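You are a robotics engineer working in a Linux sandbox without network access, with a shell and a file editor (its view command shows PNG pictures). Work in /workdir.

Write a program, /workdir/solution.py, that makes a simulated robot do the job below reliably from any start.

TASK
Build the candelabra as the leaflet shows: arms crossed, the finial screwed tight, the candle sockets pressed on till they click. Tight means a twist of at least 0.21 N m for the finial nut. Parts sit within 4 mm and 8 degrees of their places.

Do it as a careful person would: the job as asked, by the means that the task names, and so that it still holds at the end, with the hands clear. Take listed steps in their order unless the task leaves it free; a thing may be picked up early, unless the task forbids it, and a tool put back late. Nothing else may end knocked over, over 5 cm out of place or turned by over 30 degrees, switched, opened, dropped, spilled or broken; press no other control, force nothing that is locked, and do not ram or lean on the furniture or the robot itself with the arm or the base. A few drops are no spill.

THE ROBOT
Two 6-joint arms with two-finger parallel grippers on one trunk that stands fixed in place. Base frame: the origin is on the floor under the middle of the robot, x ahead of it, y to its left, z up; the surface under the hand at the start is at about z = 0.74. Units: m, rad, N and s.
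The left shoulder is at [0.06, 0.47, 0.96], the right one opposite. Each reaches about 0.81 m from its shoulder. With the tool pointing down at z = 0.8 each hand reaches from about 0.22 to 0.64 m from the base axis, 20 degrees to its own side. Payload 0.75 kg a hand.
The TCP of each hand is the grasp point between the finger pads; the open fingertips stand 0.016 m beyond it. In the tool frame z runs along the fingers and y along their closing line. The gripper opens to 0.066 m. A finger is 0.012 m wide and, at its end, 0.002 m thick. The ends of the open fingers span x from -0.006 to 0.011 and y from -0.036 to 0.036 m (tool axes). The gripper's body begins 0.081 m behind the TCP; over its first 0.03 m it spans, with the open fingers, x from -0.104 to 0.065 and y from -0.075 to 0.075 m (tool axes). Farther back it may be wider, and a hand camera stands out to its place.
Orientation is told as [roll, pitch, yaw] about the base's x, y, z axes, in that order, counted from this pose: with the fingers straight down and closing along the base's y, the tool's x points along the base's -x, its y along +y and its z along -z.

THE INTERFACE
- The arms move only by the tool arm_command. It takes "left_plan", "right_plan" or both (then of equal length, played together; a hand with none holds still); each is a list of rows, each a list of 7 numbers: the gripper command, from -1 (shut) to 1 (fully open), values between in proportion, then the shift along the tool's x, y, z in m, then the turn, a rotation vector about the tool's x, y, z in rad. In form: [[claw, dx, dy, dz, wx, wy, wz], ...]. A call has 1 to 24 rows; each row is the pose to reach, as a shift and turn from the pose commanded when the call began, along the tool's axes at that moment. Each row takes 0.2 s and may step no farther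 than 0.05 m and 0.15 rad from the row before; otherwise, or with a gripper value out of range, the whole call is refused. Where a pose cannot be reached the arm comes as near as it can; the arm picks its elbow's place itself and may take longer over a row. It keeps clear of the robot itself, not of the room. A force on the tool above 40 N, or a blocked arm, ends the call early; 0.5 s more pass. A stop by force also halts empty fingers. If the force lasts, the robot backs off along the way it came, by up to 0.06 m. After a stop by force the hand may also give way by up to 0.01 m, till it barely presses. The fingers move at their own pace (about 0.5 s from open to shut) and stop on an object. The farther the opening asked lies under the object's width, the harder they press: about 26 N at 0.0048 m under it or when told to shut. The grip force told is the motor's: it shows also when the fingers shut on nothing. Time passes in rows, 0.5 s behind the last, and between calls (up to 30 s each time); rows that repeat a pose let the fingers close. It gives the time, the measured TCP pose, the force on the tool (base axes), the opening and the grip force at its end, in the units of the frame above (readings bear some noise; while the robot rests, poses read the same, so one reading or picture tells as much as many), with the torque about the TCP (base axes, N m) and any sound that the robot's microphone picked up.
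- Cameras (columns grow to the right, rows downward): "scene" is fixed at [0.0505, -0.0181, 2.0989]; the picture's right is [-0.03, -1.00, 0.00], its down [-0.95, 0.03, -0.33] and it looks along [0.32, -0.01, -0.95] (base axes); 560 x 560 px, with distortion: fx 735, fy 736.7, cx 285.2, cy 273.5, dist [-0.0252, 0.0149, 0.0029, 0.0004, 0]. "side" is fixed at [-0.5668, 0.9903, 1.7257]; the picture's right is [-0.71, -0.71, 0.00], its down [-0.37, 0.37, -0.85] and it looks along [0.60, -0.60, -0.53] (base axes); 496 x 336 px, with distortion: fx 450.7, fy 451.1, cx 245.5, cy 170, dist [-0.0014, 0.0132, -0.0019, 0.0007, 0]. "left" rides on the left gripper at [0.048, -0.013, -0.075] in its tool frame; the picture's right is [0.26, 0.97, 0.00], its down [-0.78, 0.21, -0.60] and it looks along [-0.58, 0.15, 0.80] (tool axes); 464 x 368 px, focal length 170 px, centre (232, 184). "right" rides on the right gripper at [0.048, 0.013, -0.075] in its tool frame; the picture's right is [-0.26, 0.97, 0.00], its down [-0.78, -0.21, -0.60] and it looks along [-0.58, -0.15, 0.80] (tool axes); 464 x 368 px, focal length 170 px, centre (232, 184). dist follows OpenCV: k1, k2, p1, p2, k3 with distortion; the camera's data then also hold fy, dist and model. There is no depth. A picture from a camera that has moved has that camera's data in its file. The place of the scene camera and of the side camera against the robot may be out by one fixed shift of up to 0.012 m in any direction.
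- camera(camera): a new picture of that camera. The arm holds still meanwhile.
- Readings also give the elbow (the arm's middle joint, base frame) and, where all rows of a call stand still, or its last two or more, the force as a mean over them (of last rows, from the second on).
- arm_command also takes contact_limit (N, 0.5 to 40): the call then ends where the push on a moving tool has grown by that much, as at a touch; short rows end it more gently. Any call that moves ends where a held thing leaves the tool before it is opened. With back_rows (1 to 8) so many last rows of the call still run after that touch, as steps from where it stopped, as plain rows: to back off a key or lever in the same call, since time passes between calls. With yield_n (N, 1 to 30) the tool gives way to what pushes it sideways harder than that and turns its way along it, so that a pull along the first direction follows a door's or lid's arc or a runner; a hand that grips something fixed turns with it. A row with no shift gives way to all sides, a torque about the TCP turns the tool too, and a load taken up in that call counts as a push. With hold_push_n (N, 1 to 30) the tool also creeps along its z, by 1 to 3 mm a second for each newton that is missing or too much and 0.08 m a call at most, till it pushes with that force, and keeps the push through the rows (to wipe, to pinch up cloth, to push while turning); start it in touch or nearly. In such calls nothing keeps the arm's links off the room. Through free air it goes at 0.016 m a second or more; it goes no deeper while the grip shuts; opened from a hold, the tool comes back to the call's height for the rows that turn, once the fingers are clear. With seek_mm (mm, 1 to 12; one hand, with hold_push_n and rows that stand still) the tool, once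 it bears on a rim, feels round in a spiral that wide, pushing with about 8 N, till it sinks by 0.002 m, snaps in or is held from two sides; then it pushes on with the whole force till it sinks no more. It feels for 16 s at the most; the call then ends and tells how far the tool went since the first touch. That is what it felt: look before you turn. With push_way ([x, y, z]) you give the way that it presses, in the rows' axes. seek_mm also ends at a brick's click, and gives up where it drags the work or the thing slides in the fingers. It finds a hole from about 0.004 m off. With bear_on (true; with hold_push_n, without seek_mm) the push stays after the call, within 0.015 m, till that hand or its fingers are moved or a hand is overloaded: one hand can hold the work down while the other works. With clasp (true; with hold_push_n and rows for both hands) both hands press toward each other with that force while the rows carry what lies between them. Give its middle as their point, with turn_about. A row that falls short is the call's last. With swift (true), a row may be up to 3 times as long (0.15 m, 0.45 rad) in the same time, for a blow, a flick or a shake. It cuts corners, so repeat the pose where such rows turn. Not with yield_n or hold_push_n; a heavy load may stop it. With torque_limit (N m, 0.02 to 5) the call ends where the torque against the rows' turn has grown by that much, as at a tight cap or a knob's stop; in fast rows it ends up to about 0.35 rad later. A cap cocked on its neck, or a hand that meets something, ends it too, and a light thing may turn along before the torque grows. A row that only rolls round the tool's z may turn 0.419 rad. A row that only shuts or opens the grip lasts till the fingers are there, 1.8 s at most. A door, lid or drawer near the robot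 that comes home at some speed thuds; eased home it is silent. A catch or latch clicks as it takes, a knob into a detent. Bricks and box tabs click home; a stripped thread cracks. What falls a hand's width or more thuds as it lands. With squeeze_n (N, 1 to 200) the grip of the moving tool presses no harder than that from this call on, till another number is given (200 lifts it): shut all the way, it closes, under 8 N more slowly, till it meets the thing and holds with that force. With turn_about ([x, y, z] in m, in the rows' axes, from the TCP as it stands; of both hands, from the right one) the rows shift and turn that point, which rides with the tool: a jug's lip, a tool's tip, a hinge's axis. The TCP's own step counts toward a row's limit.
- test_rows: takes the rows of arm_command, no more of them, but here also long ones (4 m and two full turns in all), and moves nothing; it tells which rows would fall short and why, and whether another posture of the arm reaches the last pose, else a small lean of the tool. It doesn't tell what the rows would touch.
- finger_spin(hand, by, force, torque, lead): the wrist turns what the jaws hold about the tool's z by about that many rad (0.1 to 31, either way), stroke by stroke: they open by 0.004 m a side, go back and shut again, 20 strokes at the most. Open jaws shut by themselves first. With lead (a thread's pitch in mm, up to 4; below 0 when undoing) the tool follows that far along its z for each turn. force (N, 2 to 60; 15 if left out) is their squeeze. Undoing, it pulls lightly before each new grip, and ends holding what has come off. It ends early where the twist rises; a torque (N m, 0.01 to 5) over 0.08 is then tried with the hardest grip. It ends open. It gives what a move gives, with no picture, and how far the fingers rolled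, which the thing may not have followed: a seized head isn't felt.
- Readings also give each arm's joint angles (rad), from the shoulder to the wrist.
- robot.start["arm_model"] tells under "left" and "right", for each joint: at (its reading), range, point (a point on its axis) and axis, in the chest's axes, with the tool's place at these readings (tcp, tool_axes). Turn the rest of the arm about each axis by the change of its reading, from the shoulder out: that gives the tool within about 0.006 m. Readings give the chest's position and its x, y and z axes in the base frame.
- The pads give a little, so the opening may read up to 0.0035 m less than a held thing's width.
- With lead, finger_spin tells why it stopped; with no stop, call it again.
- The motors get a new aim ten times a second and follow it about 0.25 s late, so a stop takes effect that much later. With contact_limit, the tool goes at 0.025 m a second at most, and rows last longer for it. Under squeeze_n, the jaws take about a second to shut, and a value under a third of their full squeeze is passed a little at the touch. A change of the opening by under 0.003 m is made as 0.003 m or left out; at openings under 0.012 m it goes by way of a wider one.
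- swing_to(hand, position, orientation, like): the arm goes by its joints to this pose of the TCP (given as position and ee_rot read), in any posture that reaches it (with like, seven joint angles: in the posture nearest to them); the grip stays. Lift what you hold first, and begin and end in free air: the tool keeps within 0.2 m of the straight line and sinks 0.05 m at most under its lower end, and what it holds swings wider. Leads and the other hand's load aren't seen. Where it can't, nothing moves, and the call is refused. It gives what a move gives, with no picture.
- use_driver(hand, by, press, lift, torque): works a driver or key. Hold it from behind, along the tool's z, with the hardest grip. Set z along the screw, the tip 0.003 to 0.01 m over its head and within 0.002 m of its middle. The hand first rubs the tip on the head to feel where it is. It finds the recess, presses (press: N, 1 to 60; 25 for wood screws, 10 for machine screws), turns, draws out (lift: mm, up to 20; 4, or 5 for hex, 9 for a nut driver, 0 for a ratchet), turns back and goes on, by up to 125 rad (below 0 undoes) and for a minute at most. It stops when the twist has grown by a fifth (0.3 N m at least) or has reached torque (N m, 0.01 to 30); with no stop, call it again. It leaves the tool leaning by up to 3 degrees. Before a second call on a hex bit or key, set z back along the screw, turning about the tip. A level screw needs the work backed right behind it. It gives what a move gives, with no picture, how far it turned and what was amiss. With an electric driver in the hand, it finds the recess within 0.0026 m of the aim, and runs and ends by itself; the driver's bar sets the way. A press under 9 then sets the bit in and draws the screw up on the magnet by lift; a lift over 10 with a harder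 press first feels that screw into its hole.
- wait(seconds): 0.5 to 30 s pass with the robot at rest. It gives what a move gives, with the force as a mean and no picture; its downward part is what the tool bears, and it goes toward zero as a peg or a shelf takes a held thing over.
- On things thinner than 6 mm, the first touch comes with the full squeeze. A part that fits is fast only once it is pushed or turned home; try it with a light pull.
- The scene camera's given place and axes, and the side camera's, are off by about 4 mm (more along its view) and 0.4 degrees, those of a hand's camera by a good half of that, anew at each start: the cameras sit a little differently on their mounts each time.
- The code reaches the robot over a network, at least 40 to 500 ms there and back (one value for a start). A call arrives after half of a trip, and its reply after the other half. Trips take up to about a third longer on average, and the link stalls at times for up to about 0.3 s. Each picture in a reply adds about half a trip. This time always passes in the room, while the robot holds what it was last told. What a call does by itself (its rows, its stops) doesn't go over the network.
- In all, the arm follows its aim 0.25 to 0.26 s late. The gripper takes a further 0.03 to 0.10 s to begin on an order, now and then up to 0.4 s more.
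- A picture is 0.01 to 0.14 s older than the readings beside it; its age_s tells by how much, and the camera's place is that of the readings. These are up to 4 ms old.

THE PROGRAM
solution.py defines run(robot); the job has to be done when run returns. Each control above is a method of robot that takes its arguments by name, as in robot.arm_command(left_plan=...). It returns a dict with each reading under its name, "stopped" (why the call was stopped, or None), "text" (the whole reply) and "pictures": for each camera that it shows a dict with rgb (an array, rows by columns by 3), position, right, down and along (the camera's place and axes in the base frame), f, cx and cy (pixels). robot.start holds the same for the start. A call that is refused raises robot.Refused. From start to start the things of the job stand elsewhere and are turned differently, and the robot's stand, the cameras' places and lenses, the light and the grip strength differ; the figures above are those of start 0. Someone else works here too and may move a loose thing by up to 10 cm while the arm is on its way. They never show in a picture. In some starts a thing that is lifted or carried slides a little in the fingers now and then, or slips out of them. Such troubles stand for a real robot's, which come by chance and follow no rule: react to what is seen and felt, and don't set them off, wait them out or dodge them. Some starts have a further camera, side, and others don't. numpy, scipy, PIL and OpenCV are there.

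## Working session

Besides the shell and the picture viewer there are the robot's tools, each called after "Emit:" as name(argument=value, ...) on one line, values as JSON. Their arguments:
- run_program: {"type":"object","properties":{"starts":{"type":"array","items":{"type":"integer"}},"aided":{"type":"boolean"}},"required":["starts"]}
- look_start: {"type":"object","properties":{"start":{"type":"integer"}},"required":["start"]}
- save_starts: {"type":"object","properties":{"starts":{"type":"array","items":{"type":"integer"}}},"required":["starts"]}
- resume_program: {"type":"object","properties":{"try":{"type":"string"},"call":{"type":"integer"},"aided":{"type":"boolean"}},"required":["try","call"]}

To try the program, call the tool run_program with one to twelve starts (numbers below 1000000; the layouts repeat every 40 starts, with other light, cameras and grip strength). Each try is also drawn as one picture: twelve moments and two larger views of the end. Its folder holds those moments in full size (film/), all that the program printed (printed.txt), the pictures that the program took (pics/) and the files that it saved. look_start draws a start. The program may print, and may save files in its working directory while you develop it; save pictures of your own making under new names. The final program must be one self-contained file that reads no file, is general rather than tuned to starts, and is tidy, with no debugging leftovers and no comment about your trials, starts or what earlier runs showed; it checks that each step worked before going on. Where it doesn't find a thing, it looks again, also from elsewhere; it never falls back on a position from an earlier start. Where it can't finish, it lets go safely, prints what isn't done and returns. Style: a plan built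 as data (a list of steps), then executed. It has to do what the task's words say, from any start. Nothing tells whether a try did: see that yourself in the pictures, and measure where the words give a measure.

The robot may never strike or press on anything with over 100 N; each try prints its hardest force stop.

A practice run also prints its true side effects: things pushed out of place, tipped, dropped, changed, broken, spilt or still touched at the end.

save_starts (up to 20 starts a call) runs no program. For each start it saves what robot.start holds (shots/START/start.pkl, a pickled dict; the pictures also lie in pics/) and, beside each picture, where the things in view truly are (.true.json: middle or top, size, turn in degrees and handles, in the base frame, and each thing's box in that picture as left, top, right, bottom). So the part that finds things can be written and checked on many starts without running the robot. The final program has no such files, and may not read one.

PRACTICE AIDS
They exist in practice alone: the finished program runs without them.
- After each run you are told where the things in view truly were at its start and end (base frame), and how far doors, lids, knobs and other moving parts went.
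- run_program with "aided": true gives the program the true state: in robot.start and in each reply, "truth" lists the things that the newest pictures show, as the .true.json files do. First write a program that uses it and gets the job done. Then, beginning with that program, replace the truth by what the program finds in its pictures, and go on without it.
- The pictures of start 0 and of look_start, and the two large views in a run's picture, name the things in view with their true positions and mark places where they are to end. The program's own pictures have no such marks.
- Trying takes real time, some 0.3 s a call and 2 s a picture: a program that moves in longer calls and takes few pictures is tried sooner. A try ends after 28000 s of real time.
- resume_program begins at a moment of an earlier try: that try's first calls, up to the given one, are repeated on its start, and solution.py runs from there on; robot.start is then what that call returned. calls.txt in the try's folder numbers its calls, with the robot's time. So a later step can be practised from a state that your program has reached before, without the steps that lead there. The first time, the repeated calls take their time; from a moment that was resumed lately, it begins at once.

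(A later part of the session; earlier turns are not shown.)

Emit:
run_program(starts=[234,235,236,237,238,239,240,241,242,243,244,245])

```text
start 234: the program ran to its end; ended at 1216 s after 819 calls; force stops 0; side effects: none; picture: runs/078_start234/film.png
truly, at the start (base frame, m): candelabra foot middle [0.409, -0.005, 0.824], turned -102.0 degrees; faceted bead middle [0.465, 0.326, 0.754], turned -60.0 degrees; gem spacer middle [0.243, 0.187, 0.746], turned 27.0 degrees; faceted bead middle [0.413, 0.137, 0.754], turned 143.0 degrees; candelabra arm middle [0.593, 0.112, 0.763], turned -100.0 degrees; faceted bead middle [0.567, 0.341, 0.754], turned -130.0 degrees; candelabra arm middle [0.413, 0.221, 0.763], turned -1.0 degrees; drip ring middle [0.329, 0.141, 0.747], turned -78.0 degrees; taper candle middle [0.488, -0.135, 0.8], turned -83.0 degrees; drip ring middle [0.324, -0.409, 0.747], turned -60.0 degrees; taper candle middle [0.494, -0.187, 0.8], turned -83.0 degrees; drip ring middle [0.489, 0.14, 0.747], turned -22.0 degrees; taper candle middle [0.501, -0.238, 0.8], turned -83.0 degrees; drip ring middle [0.62, -0.125, 0.747], turned -121.0 degrees; taper candle middle [0.507, -0.29, 0.8], turned -83.0 degrees; finial nut middle [0.387, 0.393, 0.755], turned -3.0 degrees
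truly, at the end (base frame, m): candelabra foot middle [0.326, 0.024, 0.824], turned -126.0 degrees; faceted bead middle [0.326, 0.023, 0.788], turned 10.0 degrees; gem spacer middle [0.326, 0.023, 0.808], turned 166.0 degrees; faceted bead middle [0.326, 0.024, 0.829], turned 143.0 degrees; candelabra arm middle [0.326, 0.024, 0.908], turned -36.0 degrees; faceted bead middle [0.326, 0.024, 0.871], turned -130.0 degrees; candelabra arm middle [0.326, 0.024, 0.866], turned 55.0 degrees; drip ring middle [0.38, 0.102, 0.882], turned 1.0 degrees; taper candle middle [0.272, -0.055, 0.949], turned -82.0 degrees; drip ring middle [0.403, -0.032, 0.924], turned -120.0 degrees; taper candle middle [0.403, -0.032, 0.991], turned -93.0 degrees; drip ring middle [0.249, 0.08, 0.924], turned 28.0 degrees; taper candle middle [0.249, 0.079, 0.991], turned -143.0 degrees; drip ring middle [0.272, -0.055, 0.882], turned -102.0 degrees; taper candle middle [0.38, 0.101, 0.949], turned -152.0 degrees; finial nut middle [0.326, 0.024, 0.921], turned 36.0 degrees
The finial is tightened to 0.41 N m.
The candelabra is built.

start 235: the program ran to its end; ended at 1531 s after 855 calls; force stops 0; side effects: none; picture: runs/078_start235/film.png
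truly, at the start (base frame, m): candelabra foot middle [0.305, 0.043, 0.824], turned 89.0 degrees; faceted bead middle [0.215, 0.407, 0.754], turned -176.0 degrees; gem spacer middle [0.258, 0.171, 0.746], turned -135.0 degrees; faceted bead middle [0.385, 0.156, 0.754], turned 172.0 degrees; candelabra arm middle [0.35, 0.265, 0.763], turned 8.0 degrees; faceted bead middle [0.391, 0.433, 0.754], turned 89.0 degrees; candelabra arm middle [0.3, 0.338, 0.763], turned 173.0 degrees; drip ring middle [0.462, 0.135, 0.747], turned -26.0 degrees; taper candle middle [0.462, -0.098, 0.8], turned -93.0 degrees; drip ring middle [0.213, -0.157, 0.747], turned -68.0 degrees; taper candle middle [0.459, -0.15, 0.8], turned -93.0 degrees; drip ring middle [0.305, -0.193, 0.747], turned -106.0 degrees; taper candle middle [0.457, -0.202, 0.8], turned -93.0 degrees; drip ring middle [0.305, -0.302, 0.747], turned 81.0 degrees; taper candle middle [0.454, -0.253, 0.8], turned -93.0 degrees; finial nut middle [0.327, 0.439, 0.755], turned 17.0 degrees
truly, at the end (base frame, m): candelabra foot middle [0.309, 0.032, 0.824], turned 90.0 degrees; faceted bead middle [0.309, 0.033, 0.871], turned 23.0 degrees; gem spacer middle [0.31, 0.031, 0.808], turned 24.0 degrees; faceted bead middle [0.309, 0.033, 0.829], turned -120.0 degrees; candelabra arm middle [0.309, 0.032, 0.866], turned 0.0 degrees; faceted bead middle [0.31, 0.031, 0.788], turned 96.0 degrees; candelabra arm middle [0.309, 0.032, 0.908], turned -93.0 degrees; drip ring middle [0.314, 0.127, 0.924], turned -64.0 degrees; taper candle middle [0.305, -0.063, 0.991], turned -102.0 degrees; drip ring middle [0.305, -0.062, 0.924], turned -178.0 degrees; taper candle middle [0.214, 0.033, 0.949], turned -63.0 degrees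; drip ring middle [0.404, 0.031, 0.882], turned 144.0 degrees; taper candle middle [0.404, 0.031, 0.949], turned -162.0 degrees; drip ring middle [0.214, 0.033, 0.882], turned 99.0 degrees; taper candle middle [0.314, 0.127, 0.991], turned -163.0 degrees; finial nut middle [0.309, 0.032, 0.921], turned -169.0 degrees
The finial is tightened to 0.39 N m.
The candelabra is built.

start 236: the program ran to its end; ended at 1492 s after 972 calls; force stops 0; side effects: none; picture: runs/078_start236/film.png
truly, at the start (base frame, m): candelabra foot middle [0.47, 0.175, 0.824], turned -166.0 degrees; faceted bead middle [0.316, 0.421, 0.754], turned 141.0 degrees; gem spacer middle [0.33, 0.238, 0.746], turned 136.0 degrees; faceted bead middle [0.6, 0.226, 0.754], turned 112.0 degrees; candelabra arm middle [0.413, 0.321, 0.763], turned 5.0 degrees; faceted bead middle [0.544, 0.419, 0.754], turned -5.0 degrees; candelabra arm middle [0.413, 0.501, 0.763], turned -12.0 degrees; drip ring middle [0.55, 0.034, 0.747], turned -126.0 degrees; taper candle middle [0.53, -0.061, 0.8], turned -91.0 degrees; drip ring middle [0.326, 0.117, 0.747], turned 77.0 degrees; taper candle middle [0.529, -0.113, 0.8], turned -91.0 degrees; drip ring middle [0.357, -0.323, 0.747], turned -150.0 degrees; taper candle middle [0.528, -0.165, 0.8], turned -91.0 degrees; drip ring middle [0.422, -0.06, 0.747], turned -153.0 degrees; taper candle middle [0.527, -0.217, 0.8], turned -91.0 degrees; finial nut middle [0.638, 0.41, 0.755], turned 163.0 degrees
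truly, at the end (base frame, m): candelabra foot middle [0.311, 0.023, 0.824], turned -179.0 degrees; faceted bead middle [0.311, 0.024, 0.871], turned -40.0 degrees; gem spacer middle [0.312, 0.024, 0.808], turned 8.0 degrees; faceted bead middle [0.311, 0.024, 0.829], turned 70.0 degrees; candelabra arm middle [0.311, 0.023, 0.908], turned 178.0 degrees; faceted bead middle [0.312, 0.023, 0.788], turned 124.0 degrees; candelabra arm middle [0.311, 0.023, 0.866], turned -91.0 degrees; drip ring middle [0.309, -0.071, 0.882], turned -87.0 degrees; taper candle middle [0.309, -0.072, 0.949], turned -71.0 degrees; drip ring middle [0.314, 0.119, 0.882], turned -53.0 degrees; taper candle middle [0.216, 0.026, 0.991], turned -76.0 degrees; drip ring middle [0.217, 0.027, 0.924], turned 10.0 degrees; taper candle middle [0.406, 0.02, 0.991], turned -101.0 degrees; drip ring middle [0.406, 0.02, 0.924], turned -33.0 degrees; taper candle middle [0.313, 0.118, 0.949], turned -131.0 degrees; finial nut middle [0.311, 0.023, 0.921], turned 10.0 degrees
The finial is tightened to 0.39 N m.
The candelabra is built.

start 237: the program ran to its end; ended at 1501 s after 881 calls; force stops 0; side effects: none; picture: runs/078_start237/film.png
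truly, at the start (base frame, m): candelabra foot middle [0.415, 0.101, 0.824], turned -90.0 degrees; faceted bead middle [0.363, 0.493, 0.754], turned 71.0 degrees; gem spacer middle [0.381, 0.429, 0.746], turned 45.0 degrees; faceted bead middle [0.274, 0.485, 0.754], turned -40.0 degrees; candelabra arm middle [0.573, 0.238, 0.763], turned -107.0 degrees; faceted bead middle [0.44, 0.224, 0.754], turned 36.0 degrees; candelabra arm middle [0.398, 0.37, 0.763], turned 0.0 degrees; drip ring middle [0.285, 0.258, 0.747], turned 7.0 degrees; taper candle middle [0.486, -0.051, 0.8], turned -95.0 degrees; drip ring middle [0.431, -0.298, 0.747], turned 135.0 degrees; taper candle middle [0.481, -0.103, 0.8], turned -95.0 degrees; drip ring middle [0.368, -0.142, 0.747], turned 1.0 degrees; taper candle middle [0.477, -0.155, 0.8], turned -95.0 degrees; drip ring middle [0.278, -0.05, 0.747], turned 152.0 degrees; taper candle middle [0.472, -0.207, 0.8], turned -95.0 degrees; finial nut middle [0.438, 0.551, 0.755], turned 149.0 degrees
truly, at the end (base frame, m): candelabra foot middle [0.321, 0.018, 0.824], turned -95.0 degrees; faceted bead middle [0.32, 0.018, 0.871], turned 141.0 degrees; gem spacer middle [0.32, 0.018, 0.808], turned -156.0 degrees; faceted bead middle [0.321, 0.017, 0.829], turned 19.0 degrees; candelabra arm middle [0.321, 0.018, 0.908], turned 175.0 degrees; faceted bead middle [0.321, 0.018, 0.788], turned 46.0 degrees; candelabra arm middle [0.321, 0.018, 0.866], turned 86.0 degrees; drip ring middle [0.327, 0.113, 0.882], turned 127.0 degrees; taper candle middle [0.226, 0.026, 0.991], turned -105.0 degrees; drip ring middle [0.226, 0.027, 0.924], turned -55.0 degrees; taper candle middle [0.415, 0.01, 0.991], turned -96.0 degrees; drip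 ring middle [0.314, -0.076, 0.882], turned 102.0 degrees; taper candle middle [0.314, -0.077, 0.949], turned 115.0 degrees; drip ring middle [0.416, 0.01, 0.924], turned 143.0 degrees; taper candle middle [0.327, 0.112, 0.949], turned -165.0 degrees; finial nut middle [0.321, 0.018, 0.921], turned 38.0 degrees
The finial is tightened to 0.38 N m.
Could not put in candle 2: the candelabra is not where it was.
The candelabra is built.

start 238: the program ran to its end; ended at 2038 s after 1009 calls; force stops 0; side effects: none; picture: runs/078_start238/film.png
truly, at the start (base frame, m): candelabra foot middle [0.421, 0.047, 0.824], turned -84.0 degrees; faceted bead middle [0.483, 0.191, 0.754], turned -55.0 degrees; gem spacer middle [0.574, 0.112, 0.746], turned -102.0 degrees; faceted bead middle [0.515, 0.308, 0.754], turned 78.0 degrees; candelabra arm middle [0.333, 0.191, 0.763], turned 178.0 degrees; faceted bead middle [0.282, 0.307, 0.754], turned 85.0 degrees; candelabra arm middle [0.529, 0.485, 0.763], turned -93.0 degrees; drip ring middle [0.286, -0.055, 0.747], turned -148.0 degrees; taper candle middle [0.509, -0.123, 0.8], turned -91.0 degrees; drip ring middle [0.402, -0.37, 0.747], turned -160.0 degrees; taper candle middle [0.509, -0.175, 0.8], turned -91.0 degrees; drip ring middle [0.264, -0.278, 0.747], turned -145.0 degrees; taper candle middle [0.508, -0.227, 0.8], turned -91.0 degrees; drip ring middle [0.408, -0.086, 0.747], turned -41.0 degrees; taper candle middle [0.507, -0.279, 0.8], turned -91.0 degrees; finial nut middle [0.348, 0.262, 0.755], turned 157.0 degrees
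truly, at the end (base frame, m): candelabra foot middle [0.301, 0.045, 0.824], turned -81.0 degrees; faceted bead middle [0.302, 0.045, 0.788], turned 78.0 degrees; gem spacer middle [0.301, 0.045, 0.808], turned -128.0 degrees; faceted bead middle [0.301, 0.044, 0.829], turned -63.0 degrees; candelabra arm middle [0.301, 0.045, 0.866], turned 7.0 degrees; faceted bead middle [0.301, 0.044, 0.871], turned 52.0 degrees; candelabra arm middle [0.301, 0.045, 0.908], turned 97.0 degrees; drip ring middle [0.313, -0.05, 0.924], turned -98.0 degrees; taper candle middle [0.313, -0.049, 0.991], turned -91.0 degrees; drip ring middle [0.395, 0.056, 0.882], turned 30.0 degrees; taper candle middle [0.207, 0.033, 0.949], turned -71.0 degrees; drip ring middle [0.289, 0.139, 0.924], turned 135.0 degrees; taper candle middle [0.396, 0.056, 0.949], turned -159.0 degrees; drip ring middle [0.207, 0.033, 0.882], turned -152.0 degrees; taper candle middle [0.289, 0.139, 0.991], turned -145.0 degrees; finial nut middle [0.301, 0.045, 0.921], turned 46.0 degrees
Could not thread the first arm: stopped in row 5 (left hand): the held thing left the tool; the commanded pose is now the measured one.
The finial is tightened to 0.42 N m.
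Could not put on drip ring 4: stopped in row 5 (right hand): the held thing left the tool; the commanded pose is now the measured one.
The candelabra is built.

start 239: the program ran to its end; ended at 1522 s after 950 calls; force stops 0; side effects: none; picture: runs/078_start239/film.png
truly, at the start (base frame, m): candelabra foot middle [0.538, 0.206, 0.824], turned -99.0 degrees; faceted bead middle [0.42, 0.222, 0.754], turned -102.0 degrees; gem spacer middle [0.61, 0.41, 0.746], turned -52.0 degrees; faceted bead middle [0.328, 0.23, 0.754], turned 25.0 degrees; candelabra arm middle [0.402, 0.004, 0.763], turned -80.0 degrees; faceted bead middle [0.25, 0.514, 0.754], turned 149.0 degrees; candelabra arm middle [0.37, 0.413, 0.763], turned -57.0 degrees; drip ring middle [0.277, -0.012, 0.747], turned -55.0 degrees; taper candle middle [0.497, 0.012, 0.8], turned -91.0 degrees; drip ring middle [0.312, 0.077, 0.747], turned 161.0 degrees; taper candle middle [0.496, -0.04, 0.8], turned -91.0 degrees; drip ring middle [0.277, 0.161, 0.747], turned -9.0 degrees; taper candle middle [0.495, -0.092, 0.8], turned -91.0 degrees; drip ring middle [0.381, -0.315, 0.747], turned 121.0 degrees; taper candle middle [0.495, -0.144, 0.8], turned -91.0 degrees; finial nut middle [0.325, 0.559, 0.755], turned 46.0 degrees
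truly, at the end (base frame, m): candelabra foot middle [0.304, 0.015, 0.824], turned -117.0 degrees; faceted bead middle [0.304, 0.014, 0.788], turned 167.0 degrees; gem spacer middle [0.304, 0.016, 0.808], turned -173.0 degrees; faceted bead middle [0.304, 0.015, 0.829], turned 115.0 degrees; candelabra arm middle [0.304, 0.015, 0.866], turned -118.0 degrees; faceted bead middle [0.303, 0.015, 0.871], turned -62.0 degrees; candelabra arm middle [0.304, 0.015, 0.908], turned 152.0 degrees; drip ring middle [0.388, -0.029, 0.924], turned 125.0 degrees; taper candle middle [0.348, 0.099, 0.949], turned -71.0 degrees; drip ring middle [0.221, 0.059, 0.924], turned -59.0 degrees; taper candle middle [0.26, -0.07, 0.949], turned -120.0 degrees; drip ring middle [0.348, 0.1, 0.882], turned -160.0 degrees; taper candle middle [0.388, -0.029, 0.991], turned -90.0 degrees; drip ring middle [0.26, -0.069, 0.882], turned -118.0 degrees; taper candle middle [0.22, 0.059, 0.991], turned -60.0 degrees; finial nut middle [0.304, 0.015, 0.921], turned -143.0 degrees
Could not thread the first arm: the arm is not where it was.
The finial is tightened to 0.40 N m.
The candelabra is built.

start 240: the program ran to its end; ended at 1728 s after 885 calls; force stops 0; side effects: none; picture: runs/078_start240/film.png
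truly, at the start (base frame, m): candelabra foot middle [0.476, -0.028, 0.824], turned 102.0 degrees; faceted bead middle [0.638, 0.089, 0.754], turned 77.0 degrees; gem spacer middle [0.512, 0.29, 0.746], turned 156.0 degrees; faceted bead middle [0.577, 0.242, 0.754], turned 170.0 degrees; candelabra arm middle [0.465, 0.136, 0.763], turned 2.0 degrees; faceted bead middle [0.325, 0.05, 0.754], turned 138.0 degrees; candelabra arm middle [0.401, 0.219, 0.763], turned 10.0 degrees; drip ring middle [0.337, -0.157, 0.747], turned -95.0 degrees; taper candle middle [0.538, -0.201, 0.8], turned -102.0 degrees; drip ring middle [0.609, -0.083, 0.747], turned -5.0 degrees; taper candle middle [0.527, -0.252, 0.8], turned -102.0 degrees; drip ring middle [0.317, -0.032, 0.747], turned 162.0 degrees; taper candle middle [0.516, -0.303, 0.8], turned -102.0 degrees; drip ring middle [0.61, 0.0, 0.747], turned 157.0 degrees; taper candle middle [0.505, -0.353, 0.8], turned -102.0 degrees; finial nut middle [0.331, 0.359, 0.755], turned -145.0 degrees
truly, at the end (base frame, m): candelabra foot middle [0.32, 0.018, 0.824], turned 133.0 degrees; faceted bead middle [0.319, 0.018, 0.871], turned -80.0 degrees; gem spacer middle [0.32, 0.018, 0.808], turned 121.0 degrees; faceted bead middle [0.319, 0.018, 0.829], turned 118.0 degrees; candelabra arm middle [0.32, 0.018, 0.908], turned -46.0 degrees; faceted bead middle [0.32, 0.019, 0.788], turned 49.0 degrees; candelabra arm middle [0.32, 0.018, 0.866], turned 44.0 degrees; drip ring middle [0.388, 0.084, 0.882], turned -155.0 degrees; taper candle middle [0.252, -0.049, 0.949], turned -102.0 degrees; drip ring middle [0.385, -0.051, 0.924], turned 44.0 degrees; taper candle middle [0.385, -0.051, 0.991], turned -101.0 degrees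; drip ring middle [0.254, 0.087, 0.924], turned 73.0 degrees; taper candle middle [0.254, 0.086, 0.991], turned -152.0 degrees; drip ring middle [0.252, -0.049, 0.882], turned 88.0 degrees; taper candle middle [0.387, 0.084, 0.949], turned -172.0 degrees; finial nut middle [0.32, 0.018, 0.921], turned 36.0 degrees
Could not thread the second purple bead: the purple bead is not where it was.
The finial is tightened to 0.41 N m.
The candelabra is built.

start 241: the program ran to its end; ended at 1282 s after 844 calls; force stops 0; side effects: none; picture: runs/078_start241/film.png
truly, at the start (base frame, m): candelabra foot middle [0.41, 0.08, 0.824], turned 0.0 degrees; faceted bead middle [0.484, 0.395, 0.754], turned -125.0 degrees; gem spacer middle [0.469, 0.318, 0.746], turned -137.0 degrees; faceted bead middle [0.338, 0.32, 0.754], turned 118.0 degrees; candelabra arm middle [0.45, 0.218, 0.763], turned 12.0 degrees; faceted bead middle [0.603, 0.321, 0.754], turned -28.0 degrees; candelabra arm middle [0.626, 0.172, 0.763], turned -74.0 degrees; drip ring middle [0.375, -0.216, 0.747], turned -56.0 degrees; taper candle middle [0.509, -0.074, 0.8], turned -82.0 degrees; drip ring middle [0.552, 0.014, 0.747], turned -15.0 degrees; taper candle middle [0.516, -0.126, 0.8], turned -82.0 degrees; drip ring middle [0.603, -0.325, 0.747], turned 118.0 degrees; taper candle middle [0.523, -0.178, 0.8], turned -82.0 degrees; drip ring middle [0.424, -0.069, 0.747], turned 70.0 degrees; taper candle middle [0.53, -0.229, 0.8], turned -82.0 degrees; finial nut middle [0.622, 0.461, 0.755], turned 16.0 degrees
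truly, at the end (base frame, m): candelabra foot middle [0.319, 0.021, 0.824], turned -41.0 degrees; faceted bead middle [0.319, 0.021, 0.788], turned 174.0 degrees; gem spacer middle [0.319, 0.022, 0.808], turned -16.0 degrees; faceted bead middle [0.32, 0.021, 0.829], turned -150.0 degrees; candelabra arm middle [0.319, 0.021, 0.866], turned 47.0 degrees; faceted bead middle [0.319, 0.022, 0.871], turned -69.0 degrees; candelabra arm middle [0.319, 0.021, 0.908], turned -40.0 degrees; drip ring middle [0.255, -0.048, 0.882], turned -29.0 degrees; taper candle middle [0.255, -0.049, 0.949], turned -33.0 degrees; drip ring middle [0.384, 0.091, 0.882], turned -136.0 degrees; taper candle middle [0.392, -0.04, 0.991], turned -83.0 degrees; drip ring middle [0.247, 0.083, 0.924], turned -160.0 degrees; taper candle middle [0.247, 0.082, 0.991], turned -73.0 degrees; drip ring middle [0.393, -0.04, 0.924], turned -110.0 degrees; taper candle middle [0.383, 0.091, 0.949], turned -131.0 degrees; finial nut middle [0.319, 0.021, 0.921], turned -60.0 degrees
Could not start the finial on its thread: the finial is not where it was.
The finial is tightened to 0.40 N m.
The candelabra is built.

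start 242: the program ran to its end; ended at 1276 s after 861 calls; force stops 0; side effects: none; picture: runs/078_start242/film.png
truly, at the start (base frame, m): candelabra foot middle [0.467, 0.036, 0.824], turned 14.0 degrees; faceted bead middle [0.255, 0.111, 0.754], turned -116.0 degrees; gem spacer middle [0.263, 0.404, 0.746], turned 35.0 degrees; faceted bead middle [0.282, 0.321, 0.754], turned -112.0 degrees; candelabra arm middle [0.443, 0.189, 0.763], turned -175.0 degrees; faceted bead middle [0.556, 0.431, 0.754], turned 73.0 degrees; candelabra arm middle [0.456, 0.291, 0.763], turned -24.0 degrees; drip ring middle [0.294, -0.373, 0.747], turned 151.0 degrees; taper candle middle [0.493, -0.103, 0.8], turned -106.0 degrees; drip ring middle [0.359, -0.199, 0.747], turned 53.0 degrees; taper candle middle [0.479, -0.153, 0.8], turned -106.0 degrees; drip ring middle [0.64, -0.22, 0.747], turned 6.0 degrees; taper candle middle [0.464, -0.203, 0.8], turned -106.0 degrees; drip ring middle [0.594, -0.359, 0.747], turned -87.0 degrees; taper candle middle [0.45, -0.253, 0.8], turned -106.0 degrees; finial nut middle [0.367, 0.462, 0.755], turned -134.0 degrees
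truly, at the end (base frame, m): candelabra foot middle [0.323, 0.031, 0.824], turned 42.0 degrees; faceted bead middle [0.323, 0.031, 0.871], turned -67.0 degrees; gem spacer middle [0.324, 0.031, 0.808], turned 105.0 degrees; faceted bead middle [0.324, 0.031, 0.829], turned 8.0 degrees; candelabra arm middle [0.323, 0.031, 0.908], turned 132.0 degrees; faceted bead middle [0.323, 0.031, 0.788], turned 36.0 degrees; candelabra arm middle [0.323, 0.031, 0.866], turned 43.0 degrees; drip ring middle [0.393, 0.095, 0.882], turned -20.0 degrees; taper candle middle [0.254, -0.034, 0.949], turned -76.0 degrees; drip ring middle [0.26, 0.102, 0.924], turned -128.0 degrees; taper candle middle [0.387, -0.04, 0.991], turned -86.0 degrees; drip ring middle [0.253, -0.034, 0.882], turned 57.0 degrees; taper candle middle [0.259, 0.101, 0.991], turned -166.0 degrees; drip ring middle [0.387, -0.04, 0.924], turned -26.0 degrees; taper candle middle [0.392, 0.095, 0.949], turned -176.0 degrees; finial nut middle [0.323, 0.031, 0.921], turned 33.0 degrees
Could not thread the first purple bead: the purple bead is not where it was.
The finial is tightened to 0.39 N m.
The candelabra is built.

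start 243: the program ran to its end; ended at 1305 s after 903 calls; force stops 0; side effects: none; picture: runs/078_start243/film.png
truly, at the start (base frame, m): candelabra foot middle [0.515, 0.042, 0.824], turned 144.0 degrees; faceted bead middle [0.465, 0.383, 0.754], turned 98.0 degrees; gem spacer middle [0.556, 0.401, 0.746], turned -137.0 degrees; faceted bead middle [0.532, 0.31, 0.754], turned -93.0 degrees; candelabra arm middle [0.469, 0.211, 0.763], turned 12.0 degrees; faceted bead middle [0.258, 0.226, 0.754], turned -35.0 degrees; candelabra arm middle [0.328, 0.331, 0.763], turned -179.0 degrees; drip ring middle [0.287, -0.178, 0.747], turned -129.0 degrees; taper candle middle [0.493, -0.114, 0.8], turned -112.0 degrees; drip ring middle [0.318, -0.337, 0.747], turned -103.0 degrees; taper candle middle [0.474, -0.162, 0.8], turned -112.0 degrees; drip ring middle [0.597, -0.132, 0.747], turned -48.0 degrees; taper candle middle [0.454, -0.211, 0.8], turned -112.0 degrees; drip ring middle [0.286, 0.076, 0.747], turned 155.0 degrees; taper candle middle [0.435, -0.259, 0.8], turned -112.0 degrees; finial nut middle [0.368, 0.127, 0.755], turned -34.0 degrees
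truly, at the end (base frame, m): candelabra foot middle [0.311, 0.009, 0.824], turned 148.0 degrees; faceted bead middle [0.311, 0.009, 0.788], turned 48.0 degrees; gem spacer middle [0.311, 0.009, 0.808], turned -79.0 degrees; faceted bead middle [0.311, 0.008, 0.829], turned -52.0 degrees; candelabra arm middle [0.311, 0.009, 0.866], turned 61.0 degrees; faceted bead middle [0.311, 0.009, 0.871], turned 15.0 degrees; candelabra arm middle [0.311, 0.009, 0.908], turned -30.0 degrees; drip ring middle [0.394, -0.039, 0.924], turned 11.0 degrees; taper candle middle [0.266, -0.075, 0.949], turned -111.0 degrees; drip ring middle [0.229, 0.057, 0.924], turned 118.0 degrees; taper candle middle [0.394, -0.038, 0.991], turned -91.0 degrees; drip ring middle [0.266, -0.075, 0.882], turned -27.0 degrees; taper candle middle [0.229, 0.056, 0.991], turned -101.0 degrees; drip ring middle [0.356, 0.093, 0.882], turned -54.0 degrees; taper candle middle [0.357, 0.092, 0.949], turned -172.0 degrees; finial nut middle [0.311, 0.009, 0.921], turned -144.0 degrees
The finial is tightened to 0.43 N m.
The candelabra is built.

start 244: the program ran to its end; ended at 1285 s after 833 calls; force stops 0; side effects: none; picture: runs/078_start244/film.png
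truly, at the start (base frame, m): candelabra foot middle [0.283, -0.046, 0.824], turned 148.0 degrees; faceted bead middle [0.479, 0.354, 0.754], turned -112.0 degrees; gem spacer middle [0.414, 0.12, 0.746], turned 135.0 degrees; faceted bead middle [0.298, 0.282, 0.754], turned 45.0 degrees; candelabra arm middle [0.294, 0.212, 0.763], turned 173.0 degrees; faceted bead middle [0.403, 0.362, 0.754], turned 107.0 degrees; candelabra arm middle [0.466, 0.279, 0.763], turned -176.0 degrees; drip ring middle [0.352, -0.22, 0.747], turned 56.0 degrees; taper candle middle [0.448, -0.089, 0.8], turned -94.0 degrees; drip ring middle [0.243, 0.102, 0.747], turned -95.0 degrees; taper candle middle [0.445, -0.14, 0.8], turned -94.0 degrees; drip ring middle [0.536, -0.111, 0.747], turned 87.0 degrees; taper candle middle [0.441, -0.192, 0.8], turned -94.0 degrees; drip ring middle [0.241, -0.406, 0.747], turned -111.0 degrees; taper candle middle [0.437, -0.244, 0.8], turned -94.0 degrees; finial nut middle [0.565, 0.427, 0.755], turned 50.0 degrees
truly, at the end (base frame, m): candelabra foot middle [0.301, 0.012, 0.824], turned 125.0 degrees; faceted bead middle [0.301, 0.012, 0.871], turned -68.0 degrees; gem spacer middle [0.301, 0.012, 0.808], turned 143.0 degrees; faceted bead middle [0.3, 0.012, 0.829], turned 135.0 degrees; candelabra arm middle [0.301, 0.012, 0.908], turned 124.0 degrees; faceted bead middle [0.301, 0.012, 0.788], turned -84.0 degrees; candelabra arm middle [0.301, 0.012, 0.866], turned -145.0 degrees; drip ring middle [0.248, 0.091, 0.924], turned -154.0 degrees; taper candle middle [0.222, -0.042, 0.949], turned -164.0 degrees; drip ring middle [0.379, 0.067, 0.882], turned 115.0 degrees; taper candle middle [0.354, -0.066, 0.991], turned 175.0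 degrees; drip ring middle [0.354, -0.066, 0.924], turned -103.0 degrees; taper candle middle [0.247, 0.09, 0.991], turned -155.0 degrees; drip ring middle [0.222, -0.042, 0.882], turned 59.0 degrees; taper candle middle [0.379, 0.066, 0.949], turned -156.0 degrees; finial nut middle [0.301, 0.012, 0.921], turned 34.0 degrees
The finial is tightened to 0.40 N m.
The candelabra is built.

start 245: the program ran to its end; ended at 1429 s after 879 calls; force stops 0; side effects: none; picture: runs/078_start245/film.png
truly, at the start (base frame, m): candelabra foot middle [0.445, 0.118, 0.824], turned 93.0 degrees; faceted bead middle [0.502, 0.438, 0.754], turned 172.0 degrees; gem spacer middle [0.323, 0.169, 0.746], turned 111.0 degrees; faceted bead middle [0.425, 0.469, 0.754], turned -32.0 degrees; candelabra arm middle [0.437, 0.247, 0.763], turned 0.0 degrees; faceted bead middle [0.414, 0.393, 0.754], turned 161.0 degrees; candelabra arm middle [0.553, 0.31, 0.763], turned 6.0 degrees; drip ring middle [0.317, -0.024, 0.747], turned 39.0 degrees; taper candle middle [0.56, -0.052, 0.8], turned -89.0 degrees; drip ring middle [0.663, -0.244, 0.747], turned 68.0 degrees; taper candle middle [0.562, -0.104, 0.8], turned -89.0 degrees; drip ring middle [0.622, 0.178, 0.747], turned -23.0 degrees; taper candle middle [0.563, -0.156, 0.8], turned -89.0 degrees; drip ring middle [0.637, 0.074, 0.747], turned 17.0 degrees; taper candle middle [0.564, -0.208, 0.8], turned -89.0 degrees; finial nut middle [0.335, 0.361, 0.755], turned -109.0 degrees
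truly, at the end (base frame, m): candelabra foot middle [0.321, 0.054, 0.824], turned 73.0 degrees; faceted bead middle [0.321, 0.054, 0.788], turned 2.0 degrees; gem spacer middle [0.321, 0.054, 0.808], turned 140.0 degrees; faceted bead middle [0.322, 0.055, 0.829], turned -13.0 degrees; candelabra arm middle [0.321, 0.054, 0.908], turned -107.0 degrees; faceted bead middle [0.32, 0.054, 0.871], turned -89.0 degrees; candelabra arm middle [0.321, 0.054, 0.866], turned 164.0 degrees; drip ring middle [0.35, 0.145, 0.924], turned -149.0 degrees; taper candle middle [0.293, -0.037, 0.991], turned -59.0 degrees; drip ring middle [0.23, 0.08, 0.882], turned 87.0 degrees; taper candle middle [0.229, 0.08, 0.949], turned -59.0 degrees; drip ring middle [0.412, 0.029, 0.882], turned -114.0 degrees; taper candle middle [0.412, 0.028, 0.949], turned -79.0 degrees; drip ring middle [0.293, -0.036, 0.924], turned -23.0 degrees; taper candle middle [0.349, 0.145, 0.991], turned -107.0 degrees; finial nut middle [0.321, 0.054, 0.921], turned 54.0 degrees
Could not bring the foot within reach of both hands: the ring is not where it was.
The finial is tightened to 0.41 N m.
The candelabra is built.
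```

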